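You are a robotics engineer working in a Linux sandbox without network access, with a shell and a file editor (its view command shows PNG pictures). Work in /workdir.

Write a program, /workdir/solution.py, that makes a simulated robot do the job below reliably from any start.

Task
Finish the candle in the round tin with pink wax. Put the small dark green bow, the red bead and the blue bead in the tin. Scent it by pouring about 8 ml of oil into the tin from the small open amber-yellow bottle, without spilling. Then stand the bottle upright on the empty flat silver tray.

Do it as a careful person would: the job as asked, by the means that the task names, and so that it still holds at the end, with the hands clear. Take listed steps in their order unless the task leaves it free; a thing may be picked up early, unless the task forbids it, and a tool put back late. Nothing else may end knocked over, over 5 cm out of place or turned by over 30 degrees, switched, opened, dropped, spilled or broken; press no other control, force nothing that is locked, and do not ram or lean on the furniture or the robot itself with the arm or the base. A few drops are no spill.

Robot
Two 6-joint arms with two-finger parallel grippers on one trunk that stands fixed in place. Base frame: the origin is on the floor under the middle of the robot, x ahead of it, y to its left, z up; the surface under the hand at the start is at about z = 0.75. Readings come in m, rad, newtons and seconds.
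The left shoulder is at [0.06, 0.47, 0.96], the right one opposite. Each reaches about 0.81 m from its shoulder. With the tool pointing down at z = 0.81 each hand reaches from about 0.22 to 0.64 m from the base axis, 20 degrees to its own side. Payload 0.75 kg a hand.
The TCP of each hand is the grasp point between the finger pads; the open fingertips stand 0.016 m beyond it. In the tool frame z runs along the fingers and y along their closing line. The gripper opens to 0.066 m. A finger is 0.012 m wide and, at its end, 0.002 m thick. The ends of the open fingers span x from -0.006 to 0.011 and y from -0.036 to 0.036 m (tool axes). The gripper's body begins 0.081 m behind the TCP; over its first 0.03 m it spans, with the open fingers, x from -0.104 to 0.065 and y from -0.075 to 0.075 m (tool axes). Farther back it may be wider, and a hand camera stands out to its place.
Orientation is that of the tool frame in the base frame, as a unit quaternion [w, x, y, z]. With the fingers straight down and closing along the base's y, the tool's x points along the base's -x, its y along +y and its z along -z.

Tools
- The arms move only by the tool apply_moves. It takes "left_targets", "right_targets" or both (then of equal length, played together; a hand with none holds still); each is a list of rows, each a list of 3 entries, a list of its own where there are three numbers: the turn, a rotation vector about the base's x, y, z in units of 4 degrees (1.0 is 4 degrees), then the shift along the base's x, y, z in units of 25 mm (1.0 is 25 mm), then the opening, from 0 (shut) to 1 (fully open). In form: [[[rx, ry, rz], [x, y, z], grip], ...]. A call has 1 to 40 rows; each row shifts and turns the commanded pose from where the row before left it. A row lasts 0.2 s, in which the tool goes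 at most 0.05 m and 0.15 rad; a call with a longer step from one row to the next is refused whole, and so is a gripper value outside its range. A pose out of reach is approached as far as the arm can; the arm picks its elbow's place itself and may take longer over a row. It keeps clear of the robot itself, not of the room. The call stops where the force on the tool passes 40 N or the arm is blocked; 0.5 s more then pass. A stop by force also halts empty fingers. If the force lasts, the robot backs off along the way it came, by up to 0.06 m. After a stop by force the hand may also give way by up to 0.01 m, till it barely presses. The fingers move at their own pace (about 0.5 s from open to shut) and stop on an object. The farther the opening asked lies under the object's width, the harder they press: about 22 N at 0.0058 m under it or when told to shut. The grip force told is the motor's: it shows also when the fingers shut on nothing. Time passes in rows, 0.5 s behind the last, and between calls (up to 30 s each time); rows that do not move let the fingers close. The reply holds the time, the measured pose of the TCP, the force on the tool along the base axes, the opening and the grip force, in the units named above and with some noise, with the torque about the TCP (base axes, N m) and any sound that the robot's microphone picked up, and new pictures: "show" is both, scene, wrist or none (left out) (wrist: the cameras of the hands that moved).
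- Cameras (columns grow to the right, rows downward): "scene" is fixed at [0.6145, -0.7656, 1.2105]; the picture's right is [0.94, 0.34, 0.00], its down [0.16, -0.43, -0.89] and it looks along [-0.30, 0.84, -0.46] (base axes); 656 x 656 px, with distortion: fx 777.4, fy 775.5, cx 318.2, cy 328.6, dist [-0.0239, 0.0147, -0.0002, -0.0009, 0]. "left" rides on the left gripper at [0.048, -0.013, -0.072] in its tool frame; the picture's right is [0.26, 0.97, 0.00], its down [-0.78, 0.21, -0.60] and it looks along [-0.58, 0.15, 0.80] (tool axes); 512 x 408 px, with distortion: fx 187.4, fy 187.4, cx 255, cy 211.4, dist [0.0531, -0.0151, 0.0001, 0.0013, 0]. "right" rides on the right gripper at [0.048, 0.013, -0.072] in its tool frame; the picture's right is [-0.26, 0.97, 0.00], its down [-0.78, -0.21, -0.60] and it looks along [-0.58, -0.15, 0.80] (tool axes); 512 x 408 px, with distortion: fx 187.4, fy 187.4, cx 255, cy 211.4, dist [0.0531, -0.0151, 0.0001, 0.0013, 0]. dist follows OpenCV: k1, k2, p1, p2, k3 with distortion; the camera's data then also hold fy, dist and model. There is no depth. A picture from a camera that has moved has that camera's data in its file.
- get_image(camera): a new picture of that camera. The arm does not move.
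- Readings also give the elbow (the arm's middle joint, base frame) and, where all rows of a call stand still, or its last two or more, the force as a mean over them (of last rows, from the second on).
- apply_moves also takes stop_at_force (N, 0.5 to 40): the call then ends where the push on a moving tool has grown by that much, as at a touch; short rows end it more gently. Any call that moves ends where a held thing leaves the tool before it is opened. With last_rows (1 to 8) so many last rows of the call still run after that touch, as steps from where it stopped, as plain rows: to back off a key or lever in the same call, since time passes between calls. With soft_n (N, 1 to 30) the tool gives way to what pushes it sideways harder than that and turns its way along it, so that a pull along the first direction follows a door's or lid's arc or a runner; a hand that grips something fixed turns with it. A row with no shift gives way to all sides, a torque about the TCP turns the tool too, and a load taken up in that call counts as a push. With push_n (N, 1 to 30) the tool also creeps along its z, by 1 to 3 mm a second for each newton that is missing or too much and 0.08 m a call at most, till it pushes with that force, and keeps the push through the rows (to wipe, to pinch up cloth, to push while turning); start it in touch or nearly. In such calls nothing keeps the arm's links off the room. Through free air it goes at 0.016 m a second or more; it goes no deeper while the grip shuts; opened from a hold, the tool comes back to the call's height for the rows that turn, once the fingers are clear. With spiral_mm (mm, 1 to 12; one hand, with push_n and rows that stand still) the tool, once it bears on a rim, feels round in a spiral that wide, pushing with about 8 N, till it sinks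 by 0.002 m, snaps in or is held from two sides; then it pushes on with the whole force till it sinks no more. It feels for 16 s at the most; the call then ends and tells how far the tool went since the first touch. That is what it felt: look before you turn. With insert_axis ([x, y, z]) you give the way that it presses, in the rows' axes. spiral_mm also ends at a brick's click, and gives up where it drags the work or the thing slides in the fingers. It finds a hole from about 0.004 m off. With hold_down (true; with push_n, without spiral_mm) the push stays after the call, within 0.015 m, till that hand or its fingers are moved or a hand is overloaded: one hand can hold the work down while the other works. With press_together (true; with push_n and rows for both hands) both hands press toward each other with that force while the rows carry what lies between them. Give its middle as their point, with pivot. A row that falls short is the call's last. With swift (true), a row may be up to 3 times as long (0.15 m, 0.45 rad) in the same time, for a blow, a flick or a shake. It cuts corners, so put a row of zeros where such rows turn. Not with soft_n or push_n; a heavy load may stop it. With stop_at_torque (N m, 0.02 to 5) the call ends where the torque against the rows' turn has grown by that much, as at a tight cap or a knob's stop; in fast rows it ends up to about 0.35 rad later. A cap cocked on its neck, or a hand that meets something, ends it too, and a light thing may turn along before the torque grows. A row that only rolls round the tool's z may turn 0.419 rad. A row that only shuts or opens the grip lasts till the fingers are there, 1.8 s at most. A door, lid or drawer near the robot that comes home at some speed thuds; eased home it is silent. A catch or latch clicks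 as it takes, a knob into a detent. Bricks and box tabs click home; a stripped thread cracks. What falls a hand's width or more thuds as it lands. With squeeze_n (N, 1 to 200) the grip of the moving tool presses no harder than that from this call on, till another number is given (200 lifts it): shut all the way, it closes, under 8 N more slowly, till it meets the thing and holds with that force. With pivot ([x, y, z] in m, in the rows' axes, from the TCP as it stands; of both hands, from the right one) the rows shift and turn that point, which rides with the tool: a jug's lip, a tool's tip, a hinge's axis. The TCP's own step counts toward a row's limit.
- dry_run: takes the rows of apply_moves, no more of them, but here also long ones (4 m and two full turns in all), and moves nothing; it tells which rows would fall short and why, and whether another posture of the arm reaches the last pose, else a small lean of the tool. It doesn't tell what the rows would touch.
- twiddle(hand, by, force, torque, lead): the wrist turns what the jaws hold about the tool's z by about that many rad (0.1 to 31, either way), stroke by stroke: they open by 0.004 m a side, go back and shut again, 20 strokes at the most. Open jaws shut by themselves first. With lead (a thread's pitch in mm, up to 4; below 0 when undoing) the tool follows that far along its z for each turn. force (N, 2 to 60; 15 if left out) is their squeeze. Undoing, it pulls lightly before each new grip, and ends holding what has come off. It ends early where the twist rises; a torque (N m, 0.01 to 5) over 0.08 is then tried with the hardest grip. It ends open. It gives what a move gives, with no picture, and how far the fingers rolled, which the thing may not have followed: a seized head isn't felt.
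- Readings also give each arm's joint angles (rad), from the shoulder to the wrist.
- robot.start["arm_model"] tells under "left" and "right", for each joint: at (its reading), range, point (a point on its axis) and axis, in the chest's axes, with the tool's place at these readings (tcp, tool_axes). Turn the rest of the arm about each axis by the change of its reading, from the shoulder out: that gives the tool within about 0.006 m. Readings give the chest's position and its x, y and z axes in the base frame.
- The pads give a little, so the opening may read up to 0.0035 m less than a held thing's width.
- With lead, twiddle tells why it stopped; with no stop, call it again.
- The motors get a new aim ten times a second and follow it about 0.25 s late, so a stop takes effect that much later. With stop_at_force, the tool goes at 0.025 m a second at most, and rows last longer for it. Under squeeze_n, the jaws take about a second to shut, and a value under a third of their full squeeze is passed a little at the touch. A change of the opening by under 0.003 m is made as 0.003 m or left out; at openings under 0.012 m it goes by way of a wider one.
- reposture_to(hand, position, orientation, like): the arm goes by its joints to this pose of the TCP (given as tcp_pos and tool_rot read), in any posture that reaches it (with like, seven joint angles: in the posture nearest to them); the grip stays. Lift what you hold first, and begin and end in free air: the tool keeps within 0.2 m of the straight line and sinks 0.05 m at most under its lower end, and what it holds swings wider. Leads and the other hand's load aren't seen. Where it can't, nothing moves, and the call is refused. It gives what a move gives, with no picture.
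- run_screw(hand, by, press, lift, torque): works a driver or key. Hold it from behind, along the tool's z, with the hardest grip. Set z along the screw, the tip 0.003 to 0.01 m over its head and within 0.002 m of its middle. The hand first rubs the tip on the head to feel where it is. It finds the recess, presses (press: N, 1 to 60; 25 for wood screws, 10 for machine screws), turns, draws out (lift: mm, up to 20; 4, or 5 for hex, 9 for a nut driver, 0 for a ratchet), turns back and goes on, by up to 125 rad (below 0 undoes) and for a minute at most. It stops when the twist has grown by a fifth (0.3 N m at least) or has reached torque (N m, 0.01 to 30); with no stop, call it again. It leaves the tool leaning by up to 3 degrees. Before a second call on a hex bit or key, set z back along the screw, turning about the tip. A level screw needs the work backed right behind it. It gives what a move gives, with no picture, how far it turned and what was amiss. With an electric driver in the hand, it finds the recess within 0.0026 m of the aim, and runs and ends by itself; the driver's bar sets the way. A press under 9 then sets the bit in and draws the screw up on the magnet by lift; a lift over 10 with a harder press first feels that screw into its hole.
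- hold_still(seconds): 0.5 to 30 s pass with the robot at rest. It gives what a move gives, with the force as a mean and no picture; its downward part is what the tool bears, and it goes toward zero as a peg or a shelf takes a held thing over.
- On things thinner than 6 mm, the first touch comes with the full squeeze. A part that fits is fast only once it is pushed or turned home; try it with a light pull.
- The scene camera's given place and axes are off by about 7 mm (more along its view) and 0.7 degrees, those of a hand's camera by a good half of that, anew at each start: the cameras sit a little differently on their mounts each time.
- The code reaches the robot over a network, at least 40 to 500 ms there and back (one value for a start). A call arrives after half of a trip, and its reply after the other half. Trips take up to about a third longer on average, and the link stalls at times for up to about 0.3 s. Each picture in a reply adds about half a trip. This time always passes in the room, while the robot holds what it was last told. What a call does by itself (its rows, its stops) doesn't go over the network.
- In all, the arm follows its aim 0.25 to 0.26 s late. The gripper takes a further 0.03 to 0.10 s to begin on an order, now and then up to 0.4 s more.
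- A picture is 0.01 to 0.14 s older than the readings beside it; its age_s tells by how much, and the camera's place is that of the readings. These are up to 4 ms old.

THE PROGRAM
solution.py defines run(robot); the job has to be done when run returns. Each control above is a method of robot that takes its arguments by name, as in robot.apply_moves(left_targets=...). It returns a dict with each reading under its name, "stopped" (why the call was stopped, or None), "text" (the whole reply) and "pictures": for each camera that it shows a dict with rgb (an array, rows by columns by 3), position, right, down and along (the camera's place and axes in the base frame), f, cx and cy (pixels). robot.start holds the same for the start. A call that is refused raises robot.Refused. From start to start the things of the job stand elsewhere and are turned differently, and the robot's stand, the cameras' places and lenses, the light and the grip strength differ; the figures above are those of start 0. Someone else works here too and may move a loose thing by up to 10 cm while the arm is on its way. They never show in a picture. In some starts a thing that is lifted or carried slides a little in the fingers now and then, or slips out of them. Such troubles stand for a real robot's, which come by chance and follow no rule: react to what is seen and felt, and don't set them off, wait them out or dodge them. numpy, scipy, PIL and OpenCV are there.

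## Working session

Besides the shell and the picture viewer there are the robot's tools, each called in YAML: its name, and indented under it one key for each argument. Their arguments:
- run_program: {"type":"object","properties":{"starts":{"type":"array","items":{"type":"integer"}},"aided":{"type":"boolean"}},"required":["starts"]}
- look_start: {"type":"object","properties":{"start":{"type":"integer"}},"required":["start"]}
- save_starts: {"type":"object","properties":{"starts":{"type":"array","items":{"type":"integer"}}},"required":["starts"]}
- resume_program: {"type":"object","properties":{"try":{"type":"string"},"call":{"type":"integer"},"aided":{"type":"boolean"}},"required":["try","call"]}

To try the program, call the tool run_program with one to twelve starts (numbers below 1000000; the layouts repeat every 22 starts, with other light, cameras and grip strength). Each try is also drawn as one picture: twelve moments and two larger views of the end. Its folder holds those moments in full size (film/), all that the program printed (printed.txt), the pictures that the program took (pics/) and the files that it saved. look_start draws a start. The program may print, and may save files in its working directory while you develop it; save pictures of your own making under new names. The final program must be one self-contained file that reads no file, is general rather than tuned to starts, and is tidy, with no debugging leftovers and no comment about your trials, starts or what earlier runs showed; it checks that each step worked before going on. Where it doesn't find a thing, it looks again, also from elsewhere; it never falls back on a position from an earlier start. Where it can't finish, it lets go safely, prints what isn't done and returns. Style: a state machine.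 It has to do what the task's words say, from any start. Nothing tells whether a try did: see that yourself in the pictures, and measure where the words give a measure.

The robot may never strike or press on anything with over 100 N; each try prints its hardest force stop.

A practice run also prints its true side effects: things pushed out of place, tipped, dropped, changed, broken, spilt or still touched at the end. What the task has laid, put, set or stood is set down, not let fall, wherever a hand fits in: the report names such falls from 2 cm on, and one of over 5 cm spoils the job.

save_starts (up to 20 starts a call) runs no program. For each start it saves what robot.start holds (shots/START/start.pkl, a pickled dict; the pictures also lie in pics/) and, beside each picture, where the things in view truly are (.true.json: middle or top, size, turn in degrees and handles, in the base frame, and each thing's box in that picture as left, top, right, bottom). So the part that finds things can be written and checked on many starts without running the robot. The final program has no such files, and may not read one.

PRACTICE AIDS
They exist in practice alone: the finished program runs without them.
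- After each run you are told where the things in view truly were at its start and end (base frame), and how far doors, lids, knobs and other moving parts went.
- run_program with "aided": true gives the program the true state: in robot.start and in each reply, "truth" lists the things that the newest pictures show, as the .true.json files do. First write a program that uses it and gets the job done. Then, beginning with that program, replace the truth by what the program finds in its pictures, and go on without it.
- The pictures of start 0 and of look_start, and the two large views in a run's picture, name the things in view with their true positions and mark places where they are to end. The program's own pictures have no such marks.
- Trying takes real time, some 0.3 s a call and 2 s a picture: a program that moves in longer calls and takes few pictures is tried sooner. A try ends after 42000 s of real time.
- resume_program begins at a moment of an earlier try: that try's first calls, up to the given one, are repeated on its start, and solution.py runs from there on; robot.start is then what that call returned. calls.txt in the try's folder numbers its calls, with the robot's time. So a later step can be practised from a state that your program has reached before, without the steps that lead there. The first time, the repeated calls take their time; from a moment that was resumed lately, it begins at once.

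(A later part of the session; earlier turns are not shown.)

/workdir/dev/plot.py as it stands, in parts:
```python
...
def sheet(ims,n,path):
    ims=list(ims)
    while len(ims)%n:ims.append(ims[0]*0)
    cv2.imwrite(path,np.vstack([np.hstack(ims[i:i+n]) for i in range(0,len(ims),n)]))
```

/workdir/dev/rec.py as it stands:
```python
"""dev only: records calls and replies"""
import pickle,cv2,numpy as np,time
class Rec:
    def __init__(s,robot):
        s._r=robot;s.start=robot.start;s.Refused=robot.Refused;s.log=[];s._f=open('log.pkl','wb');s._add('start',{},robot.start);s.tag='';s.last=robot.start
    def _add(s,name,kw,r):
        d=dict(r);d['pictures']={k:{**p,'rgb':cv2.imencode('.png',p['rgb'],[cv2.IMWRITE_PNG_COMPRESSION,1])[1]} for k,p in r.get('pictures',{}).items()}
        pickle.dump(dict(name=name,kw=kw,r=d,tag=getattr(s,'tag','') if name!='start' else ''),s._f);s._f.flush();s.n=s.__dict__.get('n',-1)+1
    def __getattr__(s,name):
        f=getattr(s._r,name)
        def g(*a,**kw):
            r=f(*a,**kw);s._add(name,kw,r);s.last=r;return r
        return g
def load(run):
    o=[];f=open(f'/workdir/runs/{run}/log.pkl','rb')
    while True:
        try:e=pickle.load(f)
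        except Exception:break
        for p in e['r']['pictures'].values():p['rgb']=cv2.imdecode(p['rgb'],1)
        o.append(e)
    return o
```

run_program:
  starts: [0]
  aided: true

```text
start 0: the program ran to its end; ended at 82 s after 36 calls; force stops 0; side effects: none; picture: runs/007_start0/film.png
truly, at the start (base frame, m): green resin bow middle [0.488, -0.269, 0.752], turned -41.0 degrees; candle tin middle [0.537, -0.193, 0.763], turned 66.0 degrees; red glass bead middle [0.297, -0.093, 0.757], turned 19.0 degrees; blue glass bead middle [0.529, -0.322, 0.757], turned 5.0 degrees; yellow fragrance oil bottle middle [0.405, -0.031, 0.783], turned -56.0 degrees; cooling tray middle [0.412, 0.181, 0.756], turned 102.0 degrees; white glass bead middle [0.48, -0.31, 0.757], turned -90.0 degrees; yellow fragrance oil bottle cap middle [0.36, -0.09, 0.757], turned -90.0 degrees; tweezers leaf middle [0.655, -0.399, 0.755], turned to -0.0 degrees (shut 6.0, open 0.0); steel tweezers middle [0.668, -0.408, 0.754], turned 1.0 degrees; hot plate dial middle [0.625, -0.021, 0.778], turned to 0.0 degrees (shut 0.0, open 243.0); steel stirring spoon middle [0.678, 0.011, 0.858], turned 28.0 degrees; steel melting pot middle [0.669, 0.029, 0.85], turned -97.0 degrees; hot plate middle [0.71, 0.016, 0.785], turned -91.0 degrees; blue socket button middle [0.676, 0.242, 0.781], slid to -0.0 (shut 0.0, open 0.003)
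truly, at the end (base frame, m): green resin bow middle [0.488, -0.269, 0.752], turned -41.0 degrees; candle tin middle [0.537, -0.193, 0.763], turned 66.0 degrees; red glass bead middle [0.297, -0.093, 0.757], turned 19.0 degrees; blue glass bead middle [0.529, -0.322, 0.757], turned 5.0 degrees; yellow fragrance oil bottle middle [0.405, -0.031, 0.783], turned -56.0 degrees; cooling tray middle [0.412, 0.181, 0.756], turned 102.0 degrees; white glass bead middle [0.48, -0.31, 0.757], turned -90.0 degrees; glue gun plug middle [0.613, 0.483, 0.757], turned -70.0 degrees; kitchen scale tare button middle [0.539, 0.725, 0.769], slid to -0.0 (shut 0.0, open 0.002); yellow fragrance oil bottle cap middle [0.36, -0.09, 0.757], turned -90.0 degrees; steel tweezers middle [0.668, -0.408, 0.754], turned 1.0 degrees; tweezers leaf middle [0.655, -0.399, 0.755], turned to -0.0 degrees (shut 6.0, open 0.0)
truly, parts that move: tweezers leaf turns from 6 (shut) to 0 (open) degrees: -0 at the start, -0 to -0 on the way, -0 at the end; hot plate dial turns from 0 (shut) to 243 (open) degrees: 0 at the start, 0 to 0 on the way, 0 at the end; blue socket button slides from 0 (shut) to 3 (open) mm: -0 at the start, -0 to -0 on the way, -0 at the end; green socket button slides from 0 (shut) to 3 (open) mm: -0 at the start, -0 to -0 on the way, -0 at the end; red socket button slides from 0 (shut) to 3 (open) mm: -0 at the start, -0 to -0 on the way, -0 at the end; orange socket button slides from 0 (shut) to 3 (open) mm: -0 at the start, -0 to -0 on the way, -0 at the end; yellow socket button slides from 0 (shut) to 3 (open) mm: -0 at the start, -0 to -0 on the way, -0 at the end; kitchen scale tare button slides from 0 (shut) to 2 (open) mm: -0 at the start, -0 to -0 on the way,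 -0 at the end
```

```bash
cd /workdir; cat runs/007_start0/out.txt; cat > dev/v1.py <<'E'
import sys;sys.path.insert(0,'dev')
from rec import *
from plot import sheet
L=load(sys.argv[1])
ims=[cv2.resize(p['rgb'][...,::-1],None,fx=.75,fy=.75,interpolation=cv2.INTER_AREA) for e in L[1:] for k,p in e['r']['pictures'].items() if k!='scene']
sheet(ims,4,'viz/a.png')
E
python dev/v1.py 007_start0
```

```text
right [ 0.003 -0.002 -0.009  0.007  0.008 -0.008] [0.5 2.1 3.3]
left [-0.002  0.007 -0.002  0.005  0.     0.007] [ 0.4 -0.2 -2.8]
left [ 0.001  0.004  0.005  0.003  0.003 -0.011] [-0.7  2.1 -3.5]
left [ 0.005 -0.003 -0.011 -0.021 -0.002  0.016] [ 1.1 -2.9  4.9]
left [-0.005 -0.023  0.042  0.023 -0.025 -0.013] [0.3 2.9 0. ]
left [ 0.01   0.027 -0.051 -0.004  0.065 -0.005] [ 1.2 -5.1  3.5]
left [-0.004  0.053 -0.093 -0.005  0.026 -0.034] [ 2.3 -6.2 -2.1]
left [ 0.007 -0.023  0.054 -0.024 -0.017  0.046] [-2.7  5.4 -3.4]
left [-0.005 -0.061  0.053 -0.014 -0.043  0.042] [-9.7  3.2  8. ]
left [-0.006 -0.    -0.019  0.026  0.013 -0.036] [2.7 3.5 5.8]
right [ 0.005  0.008  0.008 -0.02  -0.002  0.02 ] [ 0.2 -2.1 -4.3]
right [-0.001  0.021 -0.014 -0.001  0.019 -0.014] [-0.9 -0.6 -5.5]
right [-0.006 -0.011  0.038  0.012 -0.04   0.001] [ 1.5  0.7 -5.4]
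right [-0.007  0.013 -0.043  0.019  0.038 -0.009] [1.7 3.4 6.8]
right [ 0.004  0.017 -0.032  0.006  0.02   0.03 ] [-1.   2.7  0.1]
right [-0.003 -0.016  0.045 -0.005 -0.04  -0.016] [ 1.8 -1.8 -4.5]
right [ 0.002 -0.024  0.011 -0.     0.01  -0.014] [-5.4  1.2  6. ]
right [ 0.006 -0.004  0.01  -0.017 -0.022  0.022] [ 1.6  0.8 -0.7]
right [-0.004 -0.01  -0.018  0.012  0.02  -0.022] [0.1 1.4 7.8]
dict_keys(['stopped', 'text', 'taken', 'truth', 'pictures']) taken
```

View /workdir/viz/a.png

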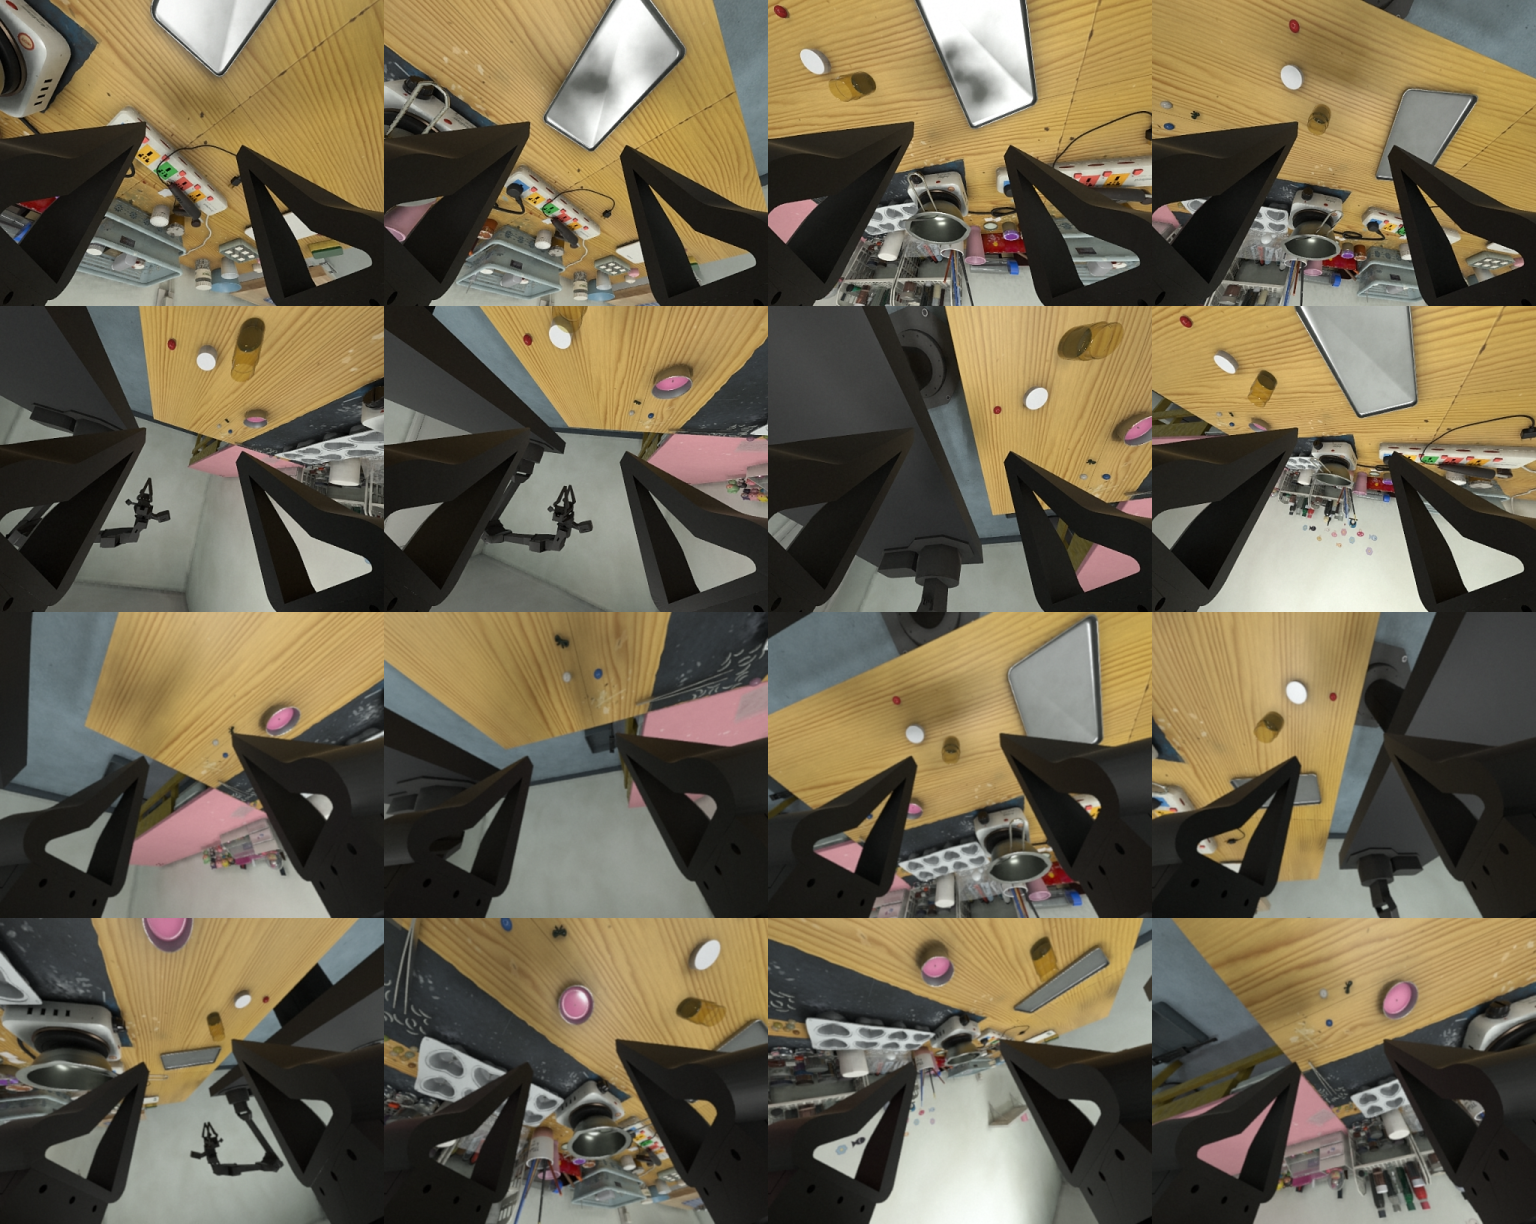

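run_program:
  starts: [3,8,12,13,15,16,20,26,28,31,33,39]
  aided: true

```text
start 3: the program ran to its end; ended at 100 s after 36 calls; force stops 0; side effects: none; picture: runs/008_start3/film.png
truly, at the start (base frame, m): green resin bow middle [0.568, -0.156, 0.752], turned 160.0 degrees; candle tin middle [0.452, -0.055, 0.763], turned 167.0 degrees; red glass bead middle [0.285, -0.091, 0.757], turned 46.0 degrees; blue glass bead middle [0.606, -0.232, 0.757], turned 146.0 degrees; yellow fragrance oil bottle middle [0.569, 0.026, 0.783], turned -3.0 degrees; cooling tray middle [0.408, 0.227, 0.756], turned 154.0 degrees; white glass bead middle [0.48, -0.26, 0.757], turned -90.0 degrees; yellow fragrance oil bottle cap middle [0.36, -0.04, 0.757], turned -90.0 degrees; tweezers leaf middle [0.655, -0.35, 0.755], turned to -0.0 degrees (shut 6.0, open 0.0); steel tweezers middle [0.668, -0.358, 0.754], turned 1.0 degrees; hot plate dial middle [0.625, 0.029, 0.778], turned to 0.0 degrees (shut 0.0, open 243.0)
truly, at the end (base frame, m): green resin bow middle [0.568, -0.156, 0.752], turned 160.0 degrees; candle tin middle [0.452, -0.055, 0.763], turned 167.0 degrees; red glass bead middle [0.285, -0.091, 0.757], turned 46.0 degrees; blue glass bead middle [0.606, -0.232, 0.757], turned 146.0 degrees; yellow fragrance oil bottle middle [0.569, 0.026, 0.783], turned -3.0 degrees; cooling tray middle [0.408, 0.227, 0.756], turned 154.0 degrees; white glass bead middle [0.48, -0.26, 0.757], turned -90.0 degrees; steel tweezers middle [0.668, -0.358, 0.754], turned 1.0 degrees; tweezers leaf middle [0.655, -0.35, 0.755], turned to -0.0 degrees (shut 6.0, open 0.0)
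truly, parts that move: tweezers leaf turns from 6 (shut) to 0 (open) degrees: -0 at the start, -0 to -0 on the way, -0 at the end; hot plate dial turns from 0 (shut) to 243 (open) degrees: 0 at the start, 0 to 0 on the way, 0 at the end; blue socket button slides from 0 (shut) to 3 (open) mm: -0 at the start, -0 to -0 on the way, -0 at the end; yellow socket button slides from 0 (shut) to 3 (open) mm: -0 at the start, -0 to -0 on the way, -0 at the end; green socket button slides from 0 (shut) to 3 (open) mm: -0 at the start, -0 to -0 on the way, -0 at the end; red socket button slides from 0 (shut) to 3 (open) mm: -0 at the start, -0 to -0 on the way, -0 at the end

start 8: the program ran to its end; ended at 84 s after 36 calls; force stops 0; side effects: none; picture: runs/008_start8/film.png
truly, at the start (base frame, m): green resin bow middle [0.415, -0.36, 0.752], turned -37.0 degrees; candle tin middle [0.57, -0.192, 0.763], turned 94.0 degrees; red glass bead middle [0.301, -0.215, 0.757], turned -70.0 degrees; blue glass bead middle [0.64, -0.288, 0.757], turned 55.0 degrees; yellow fragrance oil bottle middle [0.547, -0.096, 0.783], turned -110.0 degrees; cooling tray middle [0.485, 0.159, 0.756], turned -165.0 degrees; yellow fragrance oil bottle cap middle [0.36, -0.09, 0.757], turned -90.0 degrees; hot plate dial middle [0.625, -0.021, 0.778], turned to 0.0 degrees (shut 0.0, open 243.0); steel stirring spoon middle [0.678, 0.011, 0.858], turned 28.0 degrees; white glass bead middle [0.48, -0.31, 0.757], turned -90.0 degrees; steel melting pot middle [0.669, 0.029, 0.85], turned -97.0 degrees; hot plate middle [0.71, 0.016, 0.785], turned -91.0 degrees; tweezers leaf middle [0.655, -0.4, 0.755], turned to -0.0 degrees (shut 6.0, open 0.0); steel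 tweezers middle [0.668, -0.408, 0.754], turned 1.0 degrees; blue socket button middle [0.676, 0.242, 0.781], slid to -0.0 (shut 0.0, open 0.003)
truly, at the end (base frame, m): green resin bow middle [0.415, -0.36, 0.752], turned -37.0 degrees; candle tin middle [0.57, -0.192, 0.763], turned 94.0 degrees; red glass bead middle [0.301, -0.215, 0.757], turned -70.0 degrees; blue glass bead middle [0.64, -0.288, 0.757], turned 55.0 degrees; yellow fragrance oil bottle middle [0.547, -0.096, 0.783], turned -110.0 degrees; cooling tray middle [0.485, 0.159, 0.756], turned -165.0 degrees; white glass bead middle [0.48, -0.31, 0.757], turned -90.0 degrees; glue gun plug middle [0.613, 0.482, 0.757], turned -70.0 degrees; steel tweezers middle [0.668, -0.408, 0.754], turned 1.0 degrees; tweezers leaf middle [0.655, -0.4, 0.755], turned to -0.0 degrees (shut 6.0, open 0.0); yellow fragrance oil bottle cap middle [0.36, -0.09, 0.757], turned -90.0 degrees
truly, parts that move: hot plate dial turns from 0 (shut) to 243 (open) degrees: 0 at the start, 0 to 0 on the way, 0 at the end; tweezers leaf turns from 6 (shut) to 0 (open) degrees: -0 at the start, -0 to -0 on the way, -0 at the end; blue socket button slides from 0 (shut) to 3 (open) mm: -0 at the start, -0 to -0 on the way, -0 at the end; yellow socket button slides from 0 (shut) to 3 (open) mm: -0 at the start, -0 to -0 on the way, -0 at the end; green socket button slides from 0 (shut) to 3 (open) mm: -0 at the start, -0 to -0 on the way, -0 at the end; orange socket button slides from 0 (shut) to 3 (open) mm: -0 at the start, -0 to -0 on the way, -0 at the end; red socket button slides from 0 (shut) to 3 (open) mm: -0 at the start, -0 to -0 on the way, -0 at the end

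start 12: the program ran to its end; ended at 81 s after 36 calls; force stops 0; side effects: none; picture: runs/008_start12/film.png
truly, at the start (base frame, m): green resin bow middle [0.509, -0.351, 0.752], turned 69.0 degrees; candle tin middle [0.574, -0.16, 0.763], turned -108.0 degrees; red glass bead middle [0.272, -0.158, 0.757], turned -11.0 degrees; blue glass bead middle [0.409, -0.151, 0.757], turned 113.0 degrees; yellow fragrance oil bottle middle [0.564, -0.011, 0.783], turned -120.0 degrees; cooling tray middle [0.476, 0.197, 0.756], turned 98.0 degrees; yellow fragrance oil bottle cap middle [0.36, -0.09, 0.757], turned -90.0 degrees; hot plate dial middle [0.625, -0.021, 0.778], turned to 0.0 degrees (shut 0.0, open 243.0); white glass bead middle [0.48, -0.31, 0.757], turned -90.0 degrees; steel stirring spoon middle [0.678, 0.011, 0.858], turned 28.0 degrees; steel melting pot middle [0.669, 0.029, 0.85], turned -97.0 degrees; hot plate middle [0.71, 0.016, 0.785], turned -91.0 degrees; blue socket button middle [0.676, 0.242, 0.781], slid to -0.0 (shut 0.0, open 0.003); hot plate plug middle [0.712, 0.22, 0.791], turned -95.0 degrees
truly, at the end (base frame, m): green resin bow middle [0.509, -0.351, 0.752], turned 69.0 degrees; candle tin middle [0.574, -0.16, 0.763], turned -108.0 degrees; red glass bead middle [0.272, -0.158, 0.757], turned -11.0 degrees; blue glass bead middle [0.409, -0.151, 0.757], turned 113.0 degrees; yellow fragrance oil bottle middle [0.564, -0.011, 0.783], turned -120.0 degrees; cooling tray middle [0.476, 0.197, 0.756], turned 98.0 degrees; white glass bead middle [0.48, -0.31, 0.757], turned -90.0 degrees; glue gun plug middle [0.613, 0.482, 0.757], turned -70.0 degrees; kitchen scale tare button middle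 [0.539, 0.725, 0.769], slid to -0.0 (shut 0.0, open 0.002); steel tweezers middle [0.668, -0.408, 0.754], turned 1.0 degrees; tweezers leaf middle [0.655, -0.4, 0.755], turned to -0.0 degrees (shut 6.0, open 0.0); yellow fragrance oil bottle cap middle [0.36, -0.09, 0.757], turned -90.0 degrees
truly, parts that move: hot plate dial turns from 0 (shut) to 243 (open) degrees: 0 at the start, 0 to 0 on the way, 0 at the end; blue socket button slides from 0 (shut) to 3 (open) mm: -0 at the start, -0 to -0 on the way, -0 at the end; tweezers leaf turns from 6 (shut) to 0 (open) degrees: -0 at the start, -0 to -0 on the way, -0 at the end; yellow socket button slides from 0 (shut) to 3 (open) mm: -0 at the start, -0 to -0 on the way, -0 at the end; green socket button slides from 0 (shut) to 3 (open) mm: -0 at the start, -0 to -0 on the way, -0 at the end; red socket button slides from 0 (shut) to 3 (open) mm: -0 at the start, -0 to -0 on the way, -0 at the end; kitchen scale tare button slides from 0 (shut) to 2 (open) mm: -0 at the start, -0 to -0 on the way, -0 at the end

start 13: the program ran to its end; ended at 91 s after 36 calls; force stops 0; side effects: none; picture: runs/008_start13/film.png
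truly, at the start (base frame, m): green resin bow middle [0.467, -0.367, 0.752], turned 7.0 degrees; candle tin middle [0.494, -0.128, 0.763], turned 163.0 degrees; red glass bead middle [0.488, -0.235, 0.757], turned 54.0 degrees; blue glass bead middle [0.446, -0.243, 0.757], turned 137.0 degrees; yellow fragrance oil bottle middle [0.557, 0.005, 0.783], turned -161.0 degrees; cooling tray middle [0.339, 0.263, 0.756], turned -165.0 degrees; white glass bead middle [0.48, -0.31, 0.757], turned -90.0 degrees; yellow fragrance oil bottle cap middle [0.36, -0.09, 0.757], turned -90.0 degrees; tweezers leaf middle [0.655, -0.399, 0.755], turned to -0.0 degrees (shut 6.0, open 0.0); steel tweezers middle [0.668, -0.408, 0.754], turned 1.0 degrees; hot plate dial middle [0.625, -0.021, 0.778], turned to 0.0 degrees (shut 0.0, open 243.0); steel stirring spoon middle [0.678, 0.011, 0.858], turned 28.0 degrees
truly, at the end (base frame, m): green resin bow middle [0.467, -0.367, 0.752], turned 7.0 degrees; candle tin middle [0.494, -0.128, 0.763], turned 163.0 degrees; red glass bead middle [0.488, -0.235, 0.757], turned 54.0 degrees; blue glass bead middle [0.446, -0.243, 0.757], turned 137.0 degrees; yellow fragrance oil bottle middle [0.557, 0.005, 0.783], turned -161.0 degrees; cooling tray middle [0.339, 0.263, 0.756], turned -165.0 degrees; white glass bead middle [0.48, -0.31, 0.757], turned -90.0 degrees; glue gun plug middle [0.613, 0.483, 0.757], turned -70.0 degrees; kitchen scale tare button middle [0.539, 0.725, 0.769], slid to -0.0 (shut 0.0, open 0.002); yellow fragrance oil bottle cap middle [0.36, -0.09, 0.757], turned -90.0 degrees; steel tweezers middle [0.668, -0.408, 0.754], turned 1.0 degrees; tweezers leaf middle [0.655, -0.399, 0.755], turned to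 -0.0 degrees (shut 6.0, open 0.0)
truly, parts that move: tweezers leaf turns from 6 (shut) to 0 (open) degrees: -0 at the start, -0 to -0 on the way, -0 at the end; hot plate dial turns from 0 (shut) to 243 (open) degrees: 0 at the start, 0 to 0 on the way, 0 at the end; yellow socket button slides from 0 (shut) to 3 (open) mm: -0 at the start, -0 to -0 on the way, -0 at the end; green socket button slides from 0 (shut) to 3 (open) mm: -0 at the start, -0 to -0 on the way, -0 at the end; red socket button slides from 0 (shut) to 3 (open) mm: -0 at the start, -0 to -0 on the way, -0 at the end; orange socket button slides from 0 (shut) to 3 (open) mm: -0 at the start, -0 to -0 on the way, -0 at the end; blue socket button slides from 0 (shut) to 3 (open) mm: -0 at the start, -0 to -0 on the way, -0 at the end; kitchen scale tare button slides from 0 (shut) to 2 (open) mm: -0 at the start, -0 to -0 on the way, -0 at the end

start 15: the program ran to its end; ended at 82 s after 36 calls; force stops 0; side effects: none; picture: runs/008_start15/film.png
truly, at the start (base frame, m): green resin bow middle [0.619, -0.225, 0.752], turned -50.0 degrees; candle tin middle [0.492, -0.105, 0.763], turned -52.0 degrees; red glass bead middle [0.371, -0.1, 0.757], turned -115.0 degrees; blue glass bead middle [0.61, -0.129, 0.757], turned 148.0 degrees; yellow fragrance oil bottle middle [0.57, 0.089, 0.783], turned -44.0 degrees; cooling tray middle [0.39, 0.119, 0.756], turned 3.0 degrees; yellow fragrance oil bottle cap middle [0.41, -0.04, 0.757], turned -90.0 degrees; hot plate dial middle [0.675, 0.029, 0.778], turned to 0.0 degrees (shut 0.0, open 243.0); white glass bead middle [0.53, -0.26, 0.757], turned -90.0 degrees; steel stirring spoon middle [0.728,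 0.061, 0.858], turned 28.0 degrees; steel melting pot middle [0.719, 0.079, 0.85], turned -97.0 degrees
truly, at the end (base frame, m): green resin bow middle [0.619, -0.225, 0.752], turned -50.0 degrees; candle tin middle [0.492, -0.105, 0.763], turned -52.0 degrees; red glass bead middle [0.371, -0.1, 0.757], turned -115.0 degrees; blue glass bead middle [0.61, -0.129, 0.757], turned 148.0 degrees; yellow fragrance oil bottle middle [0.57, 0.089, 0.783], turned -44.0 degrees; cooling tray middle [0.39, 0.119, 0.756], turned 3.0 degrees; white glass bead middle [0.53, -0.26, 0.757], turned -90.0 degrees
truly, parts that move: hot plate dial turns from 0 (shut) to 243 (open) degrees: 0 at the start, 0 to 0 on the way, 0 at the end; blue socket button slides from 0 (shut) to 3 (open) mm: -0 at the start, -0 to -0 on the way, -0 at the end; green socket button slides from 0 (shut) to 3 (open) mm: -0 at the start, -0 to -0 on the way, -0 at the end; yellow socket button slides from 0 (shut) to 3 (open) mm: -0 at the start, -0 to -0 on the way, -0 at the end; red socket button slides from 0 (shut) to 3 (open) mm: -0 at the start, -0 to -0 on the way, -0 at the end; tweezers leaf turns from 6 (shut) to 0 (open) degrees: -0 at the start, -0 to -0 on the way, -0 at the end

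start 16: the program ran to its end; ended at 84 s after 36 calls; force stops 0; side effects: none; picture: runs/008_start16/film.png
truly, at the start (base frame, m): green resin bow middle [0.366, -0.166, 0.752], turned -166.0 degrees; candle tin middle [0.422, -0.105, 0.763], turned 35.0 degrees; red glass bead middle [0.442, -0.215, 0.757], turned 138.0 degrees; blue glass bead middle [0.581, -0.082, 0.757], turned 137.0 degrees; yellow fragrance oil bottle middle [0.372, 0.0, 0.783], turned -4.0 degrees; cooling tray middle [0.415, 0.17, 0.756], turned -17.0 degrees; yellow fragrance oil bottle cap middle [0.31, -0.04, 0.757], turned -90.0 degrees; white glass bead middle [0.43, -0.26, 0.757], turned -90.0 degrees; hot plate dial middle [0.575, 0.029, 0.778], turned to 0.0 degrees (shut 0.0, open 243.0); steel stirring spoon middle [0.628, 0.061, 0.858], turned 28.0 degrees; steel melting pot middle [0.619, 0.079, 0.85], turned -97.0 degrees; tweezers leaf middle [0.605, -0.35, 0.755], turned to -0.0 degrees (shut 6.0, open 0.0); hot plate middle [0.66, 0.066, 0.785], turned -91.0 degrees; steel tweezers middle [0.618, -0.358, 0.754], turned 1.0 degrees; blue socket button middle [0.626, 0.292, 0.781], slid to -0.0 (shut 0.0, open 0.003); hot plate plug middle [0.662, 0.27, 0.791], turned -95.0 degrees
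truly, at the end (base frame, m): green resin bow middle [0.366, -0.166, 0.752], turned -166.0 degrees; candle tin middle [0.422, -0.105, 0.763], turned 35.0 degrees; red glass bead middle [0.442, -0.215, 0.757], turned 138.0 degrees; blue glass bead middle [0.581, -0.082, 0.757], turned 137.0 degrees; yellow fragrance oil bottle middle [0.372, 0.0, 0.783], turned -4.0 degrees; cooling tray middle [0.415, 0.17, 0.756], turned -17.0 degrees; white glass bead middle [0.43, -0.26, 0.757], turned -90.0 degrees; green socket button middle [0.635, 0.404, 0.781], slid to -0.0 (shut 0.0, open 0.003); steel tweezers middle [0.618, -0.358, 0.754], turned 1.0 degrees; red socket button middle [0.64, 0.461, 0.781], slid to -0.0 (shut 0.0, open 0.003); glue gun cord middle [0.626, 0.423, 0.763]; tweezers leaf middle [0.605, -0.35, 0.755], turned to -0.0 degrees (shut 6.0, open 0.0); yellow socket button middle [0.631, 0.349, 0.781], slid to -0.0 (shut 0.0, open 0.003); orange socket button middle [0.644, 0.517, 0.781], slid to -0.0 (shut 0.0, open 0.003); blue socket button middle [0.626, 0.292, 0.781], slid to -0.0 (shut 0.0, open 0.003); power strip middle [0.654, 0.408, 0.765], turned -95.0 degrees
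truly, parts that move: hot plate dial turns from 0 (shut) to 243 (open) degrees: 0 at the start, 0 to 0 on the way, 0 at the end; tweezers leaf turns from 6 (shut) to 0 (open) degrees: -0 at the start, -0 to -0 on the way, -0 at the end; blue socket button slides from 0 (shut) to 3 (open) mm: -0 at the start, -0 to -0 on the way, -0 at the end; red socket button slides from 0 (shut) to 3 (open) mm: -0 at the start, -0 to -0 on the way, -0 at the end; yellow socket button slides from 0 (shut) to 3 (open) mm: -0 at the start, -0 to -0 on the way, -0 at the end; green socket button slides from 0 (shut) to 3 (open) mm: -0 at the start, -0 to -0 on the way, -0 at the end; orange socket button slides from 0 (shut) to 3 (open) mm: -0 at the start, -0 to -0 on the way, -0 at the end

start 20: the program crashed; ended at 66 s after 29 calls; force stops 1, the hardest at 40 N; side effects: none; picture: runs/008_start20/film.png
truly, at the start (base frame, m): green resin bow middle [0.534, -0.217, 0.752], turned 160.0 degrees; candle tin middle [0.516, -0.06, 0.763], turned 149.0 degrees; red glass bead middle [0.342, -0.239, 0.757], turned 46.0 degrees; blue glass bead middle [0.602, -0.198, 0.757], turned 117.0 degrees; yellow fragrance oil bottle middle [0.526, 0.041, 0.783], turned -99.0 degrees; cooling tray middle [0.473, 0.316, 0.756], turned 42.0 degrees; white glass bead middle [0.53, -0.26, 0.757], turned -90.0 degrees; yellow fragrance oil bottle cap middle [0.41, -0.04, 0.757], turned -90.0 degrees
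truly, at the end (base frame, m): green resin bow middle [0.534, -0.217, 0.752], turned 160.0 degrees; candle tin middle [0.516, -0.06, 0.763], turned 149.0 degrees; red glass bead middle [0.342, -0.239, 0.757], turned 46.0 degrees; blue glass bead middle [0.602, -0.198, 0.757], turned 117.0 degrees; yellow fragrance oil bottle middle [0.526, 0.041, 0.783], turned -99.0 degrees; cooling tray middle [0.473, 0.316, 0.756], turned 42.0 degrees; white glass bead middle [0.53, -0.26, 0.757], turned -90.0 degrees; yellow fragrance oil bottle cap middle [0.41, -0.04, 0.757], turned -90.0 degrees; hot plate dial middle [0.675, 0.029, 0.778], turned to 0.0 degrees (shut 0.0, open 243.0); steel stirring spoon middle [0.728, 0.061, 0.858], turned 28.0 degrees; steel melting pot middle [0.719, 0.079, 0.85], turned -97.0 degrees; silicone heart mould middle [0.856, -0.154, 0.766], turned -86.0 degrees; hot plate middle [0.76, 0.066, 0.785], turned -91.0 degrees; glue gun plug middle [0.663, 0.533, 0.757], turned -70.0 degrees
truly, parts that move: blue socket button slides from 0 (shut) to 3 (open) mm: -0 at the start, -0 to -0 on the way, -0 at the end; yellow socket button slides from 0 (shut) to 3 (open) mm: -0 at the start, -0 to -0 on the way, -0 at the end; green socket button slides from 0 (shut) to 3 (open) mm: -0 at the start, -0 to -0 on the way, -0 at the end; hot plate dial turns from 0 (shut) to 243 (open) degrees: 0 at the start, 0 to 0 on the way, 0 at the end; tweezers leaf turns from 6 (shut) to 0 (open) degrees: -0 at the start, -0 to -0 on the way, -0 at the end
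Traceback (most recent call last):
  File "solution.py", line 17, in run
    go(a,[x,y,.96],tool_axes(math.radians(h),math.radians(l)));r=robot.get_image(camera=s)
    ~~^^^^^^^^^^^^^^^^^^^^^^^^^^^^^^^^^^^^^^^^^^^^^^^^^^^^^^^^
  File "solution.py", line 11, in go
    q=a.inverse(np.array(p),R);a.follow(np.linspace(a.posture,q,20));print(a.side,(a.posture-q).round(3),((a.pose[0]-p)*1e3).round(1),file=f)
                               ~~~~~~~~^^^^^^^^^^^^^^^^^^^^^^^^^^^^^
  File "/workdir/dev/sol.py", line 145, in follow
    self.send(aims, **options)
    ~~~~~~~~~^^^^^^^^^^^^^^^^^
  File "/workdir/dev/sol.py", line 179, in send
    raise Trouble(f"the {self.side} arm stopped: {reply['stopped']}")
sol.Trouble: the right arm stopped: stopped in row 8 (right hand): the force on the tool passed its limit at 40 N (the readings are from after the stop); the commanded pose is now the measured one

start 26: the program crashed; ended at 75 s after 29 calls; force stops 1, the hardest at 40 N; side effects: none; picture: runs/008_start26/film.png
truly, at the start (base frame, m): green resin bow middle [0.447, -0.082, 0.752], turned 16.0 degrees; candle tin middle [0.546, -0.047, 0.763], turned 22.0 degrees; red glass bead middle [0.305, -0.153, 0.757], turned -64.0 degrees; blue glass bead middle [0.455, -0.299, 0.757], turned -159.0 degrees; yellow fragrance oil bottle middle [0.568, 0.037, 0.783], turned 78.0 degrees; cooling tray middle [0.298, 0.219, 0.756], turned 6.0 degrees; yellow fragrance oil bottle cap middle [0.36, -0.04, 0.757], turned -90.0 degrees; hot plate dial middle [0.625, 0.029, 0.778], turned to 0.0 degrees (shut 0.0, open 243.0); steel stirring spoon middle [0.678, 0.061, 0.858], turned 28.0 degrees; steel melting pot middle [0.669, 0.079, 0.85], turned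 -97.0 degrees; white glass bead middle [0.48, -0.26, 0.757], turned -90.0 degrees; hot plate middle [0.71, 0.066, 0.785], turned -91.0 degrees; blue socket button middle [0.676, 0.292, 0.781], slid to -0.0 (shut 0.0, open 0.003); hot plate plug middle [0.712, 0.27, 0.791], turned -95.0 degrees
truly, at the end (base frame, m): green resin bow middle [0.447, -0.082, 0.752], turned 16.0 degrees; candle tin middle [0.546, -0.047, 0.763], turned 22.0 degrees; red glass bead middle [0.305, -0.153, 0.757], turned -64.0 degrees; yellow fragrance oil bottle middle [0.568, 0.037, 0.783], turned 78.0 degrees; cooling tray middle [0.298, 0.219, 0.756], turned 6.0 degrees; hot plate dial middle [0.625, 0.029, 0.778], turned to 0.0 degrees (shut 0.0, open 243.0); yellow fragrance oil bottle cap middle [0.36, -0.04, 0.757], turned -90.0 degrees; steel stirring spoon middle [0.678, 0.061, 0.858], turned 28.0 degrees; silicone heart mould middle [0.806, -0.154, 0.766], turned -86.0 degrees; steel melting pot middle [0.669, 0.079, 0.85], turned -97.0 degrees; hot plate middle [0.71, 0.066, 0.785], turned -91.0 degrees; glue gun plug middle [0.613, 0.533, 0.757], turned -70.0 degrees; tissue roll middle [0.933, -0.205, 0.797], turned -90.0 degrees; small film bag middle [0.843, -0.444, 0.752]; bag of wax granules middle [0.939, -0.081, 0.786]; orange paintbrush middle [0.886, 0.059, 0.848], turned -99.0 degrees
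truly, parts that move: hot plate dial turns from 0 (shut) to 243 (open) degrees: 0 at the start, 0 to 0 on the way, 0 at the end; blue socket button slides from 0 (shut) to 3 (open) mm: -0 at the start, -0 to -0 on the way, -0 at the end; tweezers leaf turns from 6 (shut) to 0 (open) degrees: -0 at the start, -0 to -0 on the way, -0 at the end; yellow socket button slides from 0 (shut) to 3 (open) mm: -0 at the start, -0 to -0 on the way, -0 at the end; green socket button slides from 0 (shut) to 3 (open) mm: -0 at the start, -0 to -0 on the way, -0 at the end; red socket button slides from 0 (shut) to 3 (open) mm: -0 at the start, -0 to -0 on the way, -0 at the end
Traceback (most recent call last):
  File "solution.py", line 17, in run
    go(a,[x,y,.96],tool_axes(math.radians(h),math.radians(l)));r=robot.get_image(camera=s)
    ~~^^^^^^^^^^^^^^^^^^^^^^^^^^^^^^^^^^^^^^^^^^^^^^^^^^^^^^^^
  File "solution.py", line 11, in go
    q=a.inverse(np.array(p),R);a.follow(np.linspace(a.posture,q,20));print(a.side,(a.posture-q).round(3),((a.pose[0]-p)*1e3).round(1),file=f)
                               ~~~~~~~~^^^^^^^^^^^^^^^^^^^^^^^^^^^^^
  File "/workdir/dev/sol.py", line 145, in follow
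    self.send(aims, **options)
    ~~~~~~~~~^^^^^^^^^^^^^^^^^
  File "/workdir/dev/sol.py", line 179, in send
    raise Trouble(f"the {self.side} arm stopped: {reply['stopped']}")
sol.Trouble: the right arm stopped: stopped in row 4 (right hand): the force on the tool passed its limit at 40 N (the readings are from after the stop); the commanded pose is now the measured one

start 28: the program crashed; ended at 69 s after 29 calls; force stops 1, the hardest at 40 N; side effects: none; picture: runs/008_start28/film.png
truly, at the start (base frame, m): green resin bow middle [0.411, -0.176, 0.752], turned -172.0 degrees; candle tin middle [0.365, -0.1, 0.763], turned -33.0 degrees; red glass bead middle [0.254, -0.218, 0.757], turned -68.0 degrees; blue glass bead middle [0.525, -0.046, 0.757], turned -84.0 degrees; yellow fragrance oil bottle middle [0.383, 0.077, 0.783], turned -18.0 degrees; cooling tray middle [0.358, 0.286, 0.756], turned -3.0 degrees; yellow fragrance oil bottle cap middle [0.31, 0.01, 0.757], turned -90.0 degrees; white glass bead middle [0.43, -0.21, 0.757], turned -90.0 degrees; hot plate dial middle [0.575, 0.079, 0.778], turned to 0.0 degrees (shut 0.0, open 243.0); steel stirring spoon middle [0.628, 0.111, 0.858], turned 28.0 degrees; steel melting pot middle [0.619, 0.129, 0.85], turned -97.0 degrees; hot plate middle [0.66, 0.116, 0.785], turned -91.0 degrees; tweezers leaf middle [0.605, -0.3, 0.755], turned to -0.0 degrees (shut 6.0, open 0.0); steel tweezers middle [0.618, -0.308, 0.754], turned 1.0 degrees; blue socket button middle [0.626, 0.342, 0.781], slid to -0.0 (shut 0.0, open 0.003); hot plate plug middle [0.662, 0.32, 0.791], turned -95.0 degrees
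truly, at the end (base frame, m): green resin bow middle [0.411, -0.176, 0.752], turned -172.0 degrees; candle tin middle [0.365, -0.1, 0.763], turned -33.0 degrees; red glass bead middle [0.254, -0.218, 0.757], turned -68.0 degrees; blue glass bead middle [0.525, -0.046, 0.757], turned -84.0 degrees; yellow fragrance oil bottle middle [0.383, 0.077, 0.783], turned -18.0 degrees; cooling tray middle [0.358, 0.286, 0.756], turned -3.0 degrees; white glass bead middle [0.43, -0.21, 0.757], turned -90.0 degrees; silicone heart mould middle [0.756, -0.104, 0.766], turned -86.0 degrees; hot plate dial middle [0.575, 0.079, 0.778], turned to 0.0 degrees (shut 0.0, open 243.0); steel stirring spoon middle [0.628, 0.111, 0.858], turned 28.0 degrees; steel melting pot middle [0.619, 0.129, 0.85], turned -97.0 degrees; tissue roll middle [0.883, -0.155, 0.797], turned -90.0 degrees; yellow fragrance oil bottle cap middle [0.31, 0.01, 0.757], turned -90.0 degrees; hot plate middle [0.66, 0.116, 0.785], turned -91.0 degrees; glue gun plug middle [0.563, 0.582, 0.757], turned -70.0 degrees; yellow socket button middle [0.631, 0.399, 0.781], slid to -0.0 (shut 0.0, open 0.003)
truly, parts that move: hot plate dial turns from 0 (shut) to 243 (open) degrees: 0 at the start, 0 to 0 on the way, 0 at the end; tweezers leaf turns from 6 (shut) to 0 (open) degrees: -0 at the start, -0 to -0 on the way, -0 at the end; blue socket button slides from 0 (shut) to 3 (open) mm: -0 at the start, -0 to -0 on the way, -0 at the end; green socket button slides from 0 (shut) to 3 (open) mm: -0 at the start, -0 to -0 on the way, -0 at the end; yellow socket button slides from 0 (shut) to 3 (open) mm: -0 at the start, -0 to -0 on the way, -0 at the end; red socket button slides from 0 (shut) to 3 (open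) mm: -0 at the start, -0 to -0 on the way, -0 at the end; orange socket button slides from 0 (shut) to 3 (open) mm: -0 at the start, -0 to -0 on the way, -0 at the end
Traceback (most recent call last):
  File "solution.py", line 17, in run
    go(a,[x,y,.96],tool_axes(math.radians(h),math.radians(l)));r=robot.get_image(camera=s)
    ~~^^^^^^^^^^^^^^^^^^^^^^^^^^^^^^^^^^^^^^^^^^^^^^^^^^^^^^^^
  File "solution.py", line 11, in go
    q=a.inverse(np.array(p),R);a.follow(np.linspace(a.posture,q,20));print(a.side,(a.posture-q).round(3),((a.pose[0]-p)*1e3).round(1),file=f)
                               ~~~~~~~~^^^^^^^^^^^^^^^^^^^^^^^^^^^^^
  File "/workdir/dev/sol.py", line 145, in follow
    self.send(aims, **options)
    ~~~~~~~~~^^^^^^^^^^^^^^^^^
  File "/workdir/dev/sol.py", line 179, in send
    raise Trouble(f"the {self.side} arm stopped: {reply['stopped']}")
sol.Trouble: the right arm stopped: stopped in row 4 (right hand): the force on the tool passed its limit at 40 N (the readings are from after the stop); the commanded pose is now the measured one

start 31: the program ran to its end; ended at 88 s after 36 calls; force stops 0; side effects: none; picture: runs/008_start31/film.png
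truly, at the start (base frame, m): green resin bow middle [0.346, -0.145, 0.752], turned -133.0 degrees; candle tin middle [0.435, -0.156, 0.763], turned 81.0 degrees; red glass bead middle [0.417, -0.263, 0.757], turned -67.0 degrees; blue glass bead middle [0.543, -0.155, 0.757], turned 23.0 degrees; yellow fragrance oil bottle middle [0.416, -0.076, 0.783], turned 57.0 degrees; cooling tray middle [0.468, 0.117, 0.756], turned 152.0 degrees; yellow fragrance oil bottle cap middle [0.36, -0.09, 0.757], turned -90.0 degrees; white glass bead middle [0.48, -0.31, 0.757], turned -90.0 degrees; hot plate dial middle [0.625, -0.021, 0.778], turned to 0.0 degrees (shut 0.0, open 243.0); steel stirring spoon middle [0.678, 0.011, 0.858], turned 28.0 degrees; steel melting pot middle [0.669, 0.029, 0.85], turned -97.0 degrees; hot plate middle [0.71, 0.016, 0.785], turned -91.0 degrees; blue socket button middle [0.676, 0.242, 0.781], slid to -0.0 (shut 0.0, open 0.003)
truly, at the end (base frame, m): green resin bow middle [0.346, -0.145, 0.752], turned -133.0 degrees; candle tin middle [0.435, -0.156, 0.763], turned 81.0 degrees; red glass bead middle [0.417, -0.263, 0.757], turned -67.0 degrees; blue glass bead middle [0.543, -0.155, 0.757], turned 23.0 degrees; yellow fragrance oil bottle middle [0.416, -0.076, 0.783], turned 57.0 degrees; cooling tray middle [0.468, 0.117, 0.756], turned 152.0 degrees; white glass bead middle [0.48, -0.31, 0.757], turned -90.0 degrees; glue gun plug middle [0.613, 0.482, 0.757], turned -70.0 degrees; steel tweezers middle [0.668, -0.408, 0.754], turned 1.0 degrees; tweezers leaf middle [0.655, -0.4, 0.755], turned to -0.0 degrees (shut 6.0, open 0.0); yellow fragrance oil bottle cap middle [0.36, -0.09, 0.757], turned -90.0 degrees
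truly, parts that move: hot plate dial turns from 0 (shut) to 243 (open) degrees: 0 at the start, 0 to 0 on the way, 0 at the end; blue socket button slides from 0 (shut) to 3 (open) mm: -0 at the start, -0 to -0 on the way, -0 at the end; tweezers leaf turns from 6 (shut) to 0 (open) degrees: -0 at the start, -0 to -0 on the way, -0 at the end; yellow socket button slides from 0 (shut) to 3 (open) mm: -0 at the start, -0 to -0 on the way, -0 at the end; green socket button slides from 0 (shut) to 3 (open) mm: -0 at the start, -0 to -0 on the way, -0 at the end; red socket button slides from 0 (shut) to 3 (open) mm: -0 at the start, -0 to -0 on the way, -0 at the end; orange socket button slides from 0 (shut) to 3 (open) mm: -0 at the start, -0 to -0 on the way, -0 at the end

start 33: the program ran to its end; ended at 94 s after 36 calls; force stops 0; side effects: none; picture: runs/008_start33/film.png
truly, at the start (base frame, m): green resin bow middle [0.339, -0.075, 0.752], turned -179.0 degrees; candle tin middle [0.568, -0.003, 0.763], turned -45.0 degrees; red glass bead middle [0.269, -0.066, 0.757], turned 44.0 degrees; blue glass bead middle [0.384, -0.174, 0.757], turned -80.0 degrees; yellow fragrance oil bottle middle [0.461, 0.138, 0.783], turned 101.0 degrees; cooling tray middle [0.356, 0.327, 0.756], turned -129.0 degrees; yellow fragrance oil bottle cap middle [0.36, 0.01, 0.757], turned -90.0 degrees; white glass bead middle [0.48, -0.21, 0.757], turned -90.0 degrees; hot plate dial middle [0.625, 0.079, 0.778], turned to 0.0 degrees (shut 0.0, open 243.0); steel stirring spoon middle [0.678, 0.111, 0.858], turned 28.0 degrees; steel melting pot middle [0.669, 0.129, 0.85], turned -97.0 degrees
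truly, at the end (base frame, m): green resin bow middle [0.339, -0.075, 0.752], turned -179.0 degrees; candle tin middle [0.568, -0.003, 0.763], turned -45.0 degrees; red glass bead middle [0.269, -0.066, 0.757], turned 44.0 degrees; blue glass bead middle [0.384, -0.174, 0.757], turned -80.0 degrees; yellow fragrance oil bottle middle [0.461, 0.138, 0.783], turned 101.0 degrees; cooling tray middle [0.356, 0.327, 0.756], turned -129.0 degrees; white glass bead middle [0.48, -0.21, 0.757], turned -90.0 degrees; glue gun plug middle [0.613, 0.583, 0.757], turned -70.0 degrees; yellow socket button middle [0.681, 0.399, 0.781], slid to -0.0 (shut 0.0, open 0.003); green socket button middle [0.685, 0.454, 0.781], slid to -0.0 (shut 0.0, open 0.003); glue gun cord middle [0.676, 0.473, 0.763]
truly, parts that move: hot plate dial turns from 0 (shut) to 243 (open) degrees: 0 at the start, 0 to 0 on the way, 0 at the end; blue socket button slides from 0 (shut) to 3 (open) mm: -0 at the start, -0 to -0 on the way, -0 at the end; yellow socket button slides from 0 (shut) to 3 (open) mm: -0 at the start, -0 to -0 on the way, -0 at the end; green socket button slides from 0 (shut) to 3 (open) mm: -0 at the start, -0 to -0 on the way, -0 at the end; tweezers leaf turns from 6 (shut) to 0 (open) degrees: -0 at the start, -0 to -0 on the way, -0 at the end

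start 39: the program ran to its end; ended at 82 s after 36 calls; force stops 0; side effects: none; picture: runs/008_start39/film.png
truly, at the start (base frame, m): green resin bow middle [0.384, -0.289, 0.752], turned 176.0 degrees; candle tin middle [0.587, -0.189, 0.763], turned -11.0 degrees; red glass bead middle [0.317, -0.228, 0.757], turned -132.0 degrees; blue glass bead middle [0.574, -0.286, 0.757], turned -35.0 degrees; yellow fragrance oil bottle middle [0.568, -0.06, 0.783], turned 11.0 degrees; cooling tray middle [0.474, 0.094, 0.756], turned 88.0 degrees; white glass bead middle [0.48, -0.31, 0.757], turned -90.0 degrees; yellow fragrance oil bottle cap middle [0.36, -0.09, 0.757], turned -90.0 degrees; tweezers leaf middle [0.655, -0.399, 0.755], turned to -0.0 degrees (shut 6.0, open 0.0); steel tweezers middle [0.668, -0.408, 0.754], turned 1.0 degrees; curled wax shaving middle [0.724, -0.373, 0.751], turned 78.0 degrees; curled wax shaving middle [0.728, -0.385, 0.751], turned 53.0 degrees; curled wax shaving middle [0.737, -0.369, 0.751], turned 26.0 degrees; curled wax shaving middle [0.752, -0.382, 0.751], turned 21.0 degrees; curled wax shaving middle [0.759, -0.37, 0.751], turned 43.0 degrees; hot plate dial middle [0.625, -0.021, 0.778], turned to 0.0 degrees (shut 0.0, open 243.0)
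truly, at the end (base frame, m): green resin bow middle [0.384, -0.289, 0.752], turned 176.0 degrees; candle tin middle [0.587, -0.189, 0.763], turned -11.0 degrees; red glass bead middle [0.317, -0.228, 0.757], turned -132.0 degrees; blue glass bead middle [0.574, -0.286, 0.757], turned -35.0 degrees; yellow fragrance oil bottle middle [0.568, -0.06, 0.783], turned 11.0 degrees; cooling tray middle [0.474, 0.094, 0.756], turned 88.0 degrees; white glass bead middle [0.48, -0.31, 0.757], turned -90.0 degrees; glue gun plug middle [0.613, 0.483, 0.757], turned -70.0 degrees; kitchen scale tare button middle [0.539, 0.725, 0.769], slid to -0.0 (shut 0.0, open 0.002); steel tweezers middle [0.668, -0.408, 0.754], turned 1.0 degrees; yellow fragrance oil bottle cap middle [0.36, -0.09, 0.757], turned -90.0 degrees; tweezers leaf middle [0.655, -0.399, 0.755], turned to -0.0 degrees (shut 6.0, open 0.0)
truly, parts that move: tweezers leaf turns from 6 (shut) to 0 (open) degrees: -0 at the start, -0 to -0 on the way, -0 at the end; hot plate dial turns from 0 (shut) to 243 (open) degrees: 0 at the start, 0 to 0 on the way, 0 at the end; yellow socket button slides from 0 (shut) to 3 (open) mm: -0 at the start, -0 to -0 on the way, -0 at the end; green socket button slides from 0 (shut) to 3 (open) mm: -0 at the start, -0 to -0 on the way, -0 at the end; blue socket button slides from 0 (shut) to 3 (open) mm: -0 at the start, -0 to -0 on the way, -0 at the end; red socket button slides from 0 (shut) to 3 (open) mm: -0 at the start, -0 to -0 on the way, -0 at the end; orange socket button slides from 0 (shut) to 3 (open) mm: -0 at the start, -0 to -0 on the way, -0 at the end; kitchen scale tare button slides from 0 (shut) to 2 (open) mm: -0 at the start, -0 to -0 on the way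, -0 at the end
```

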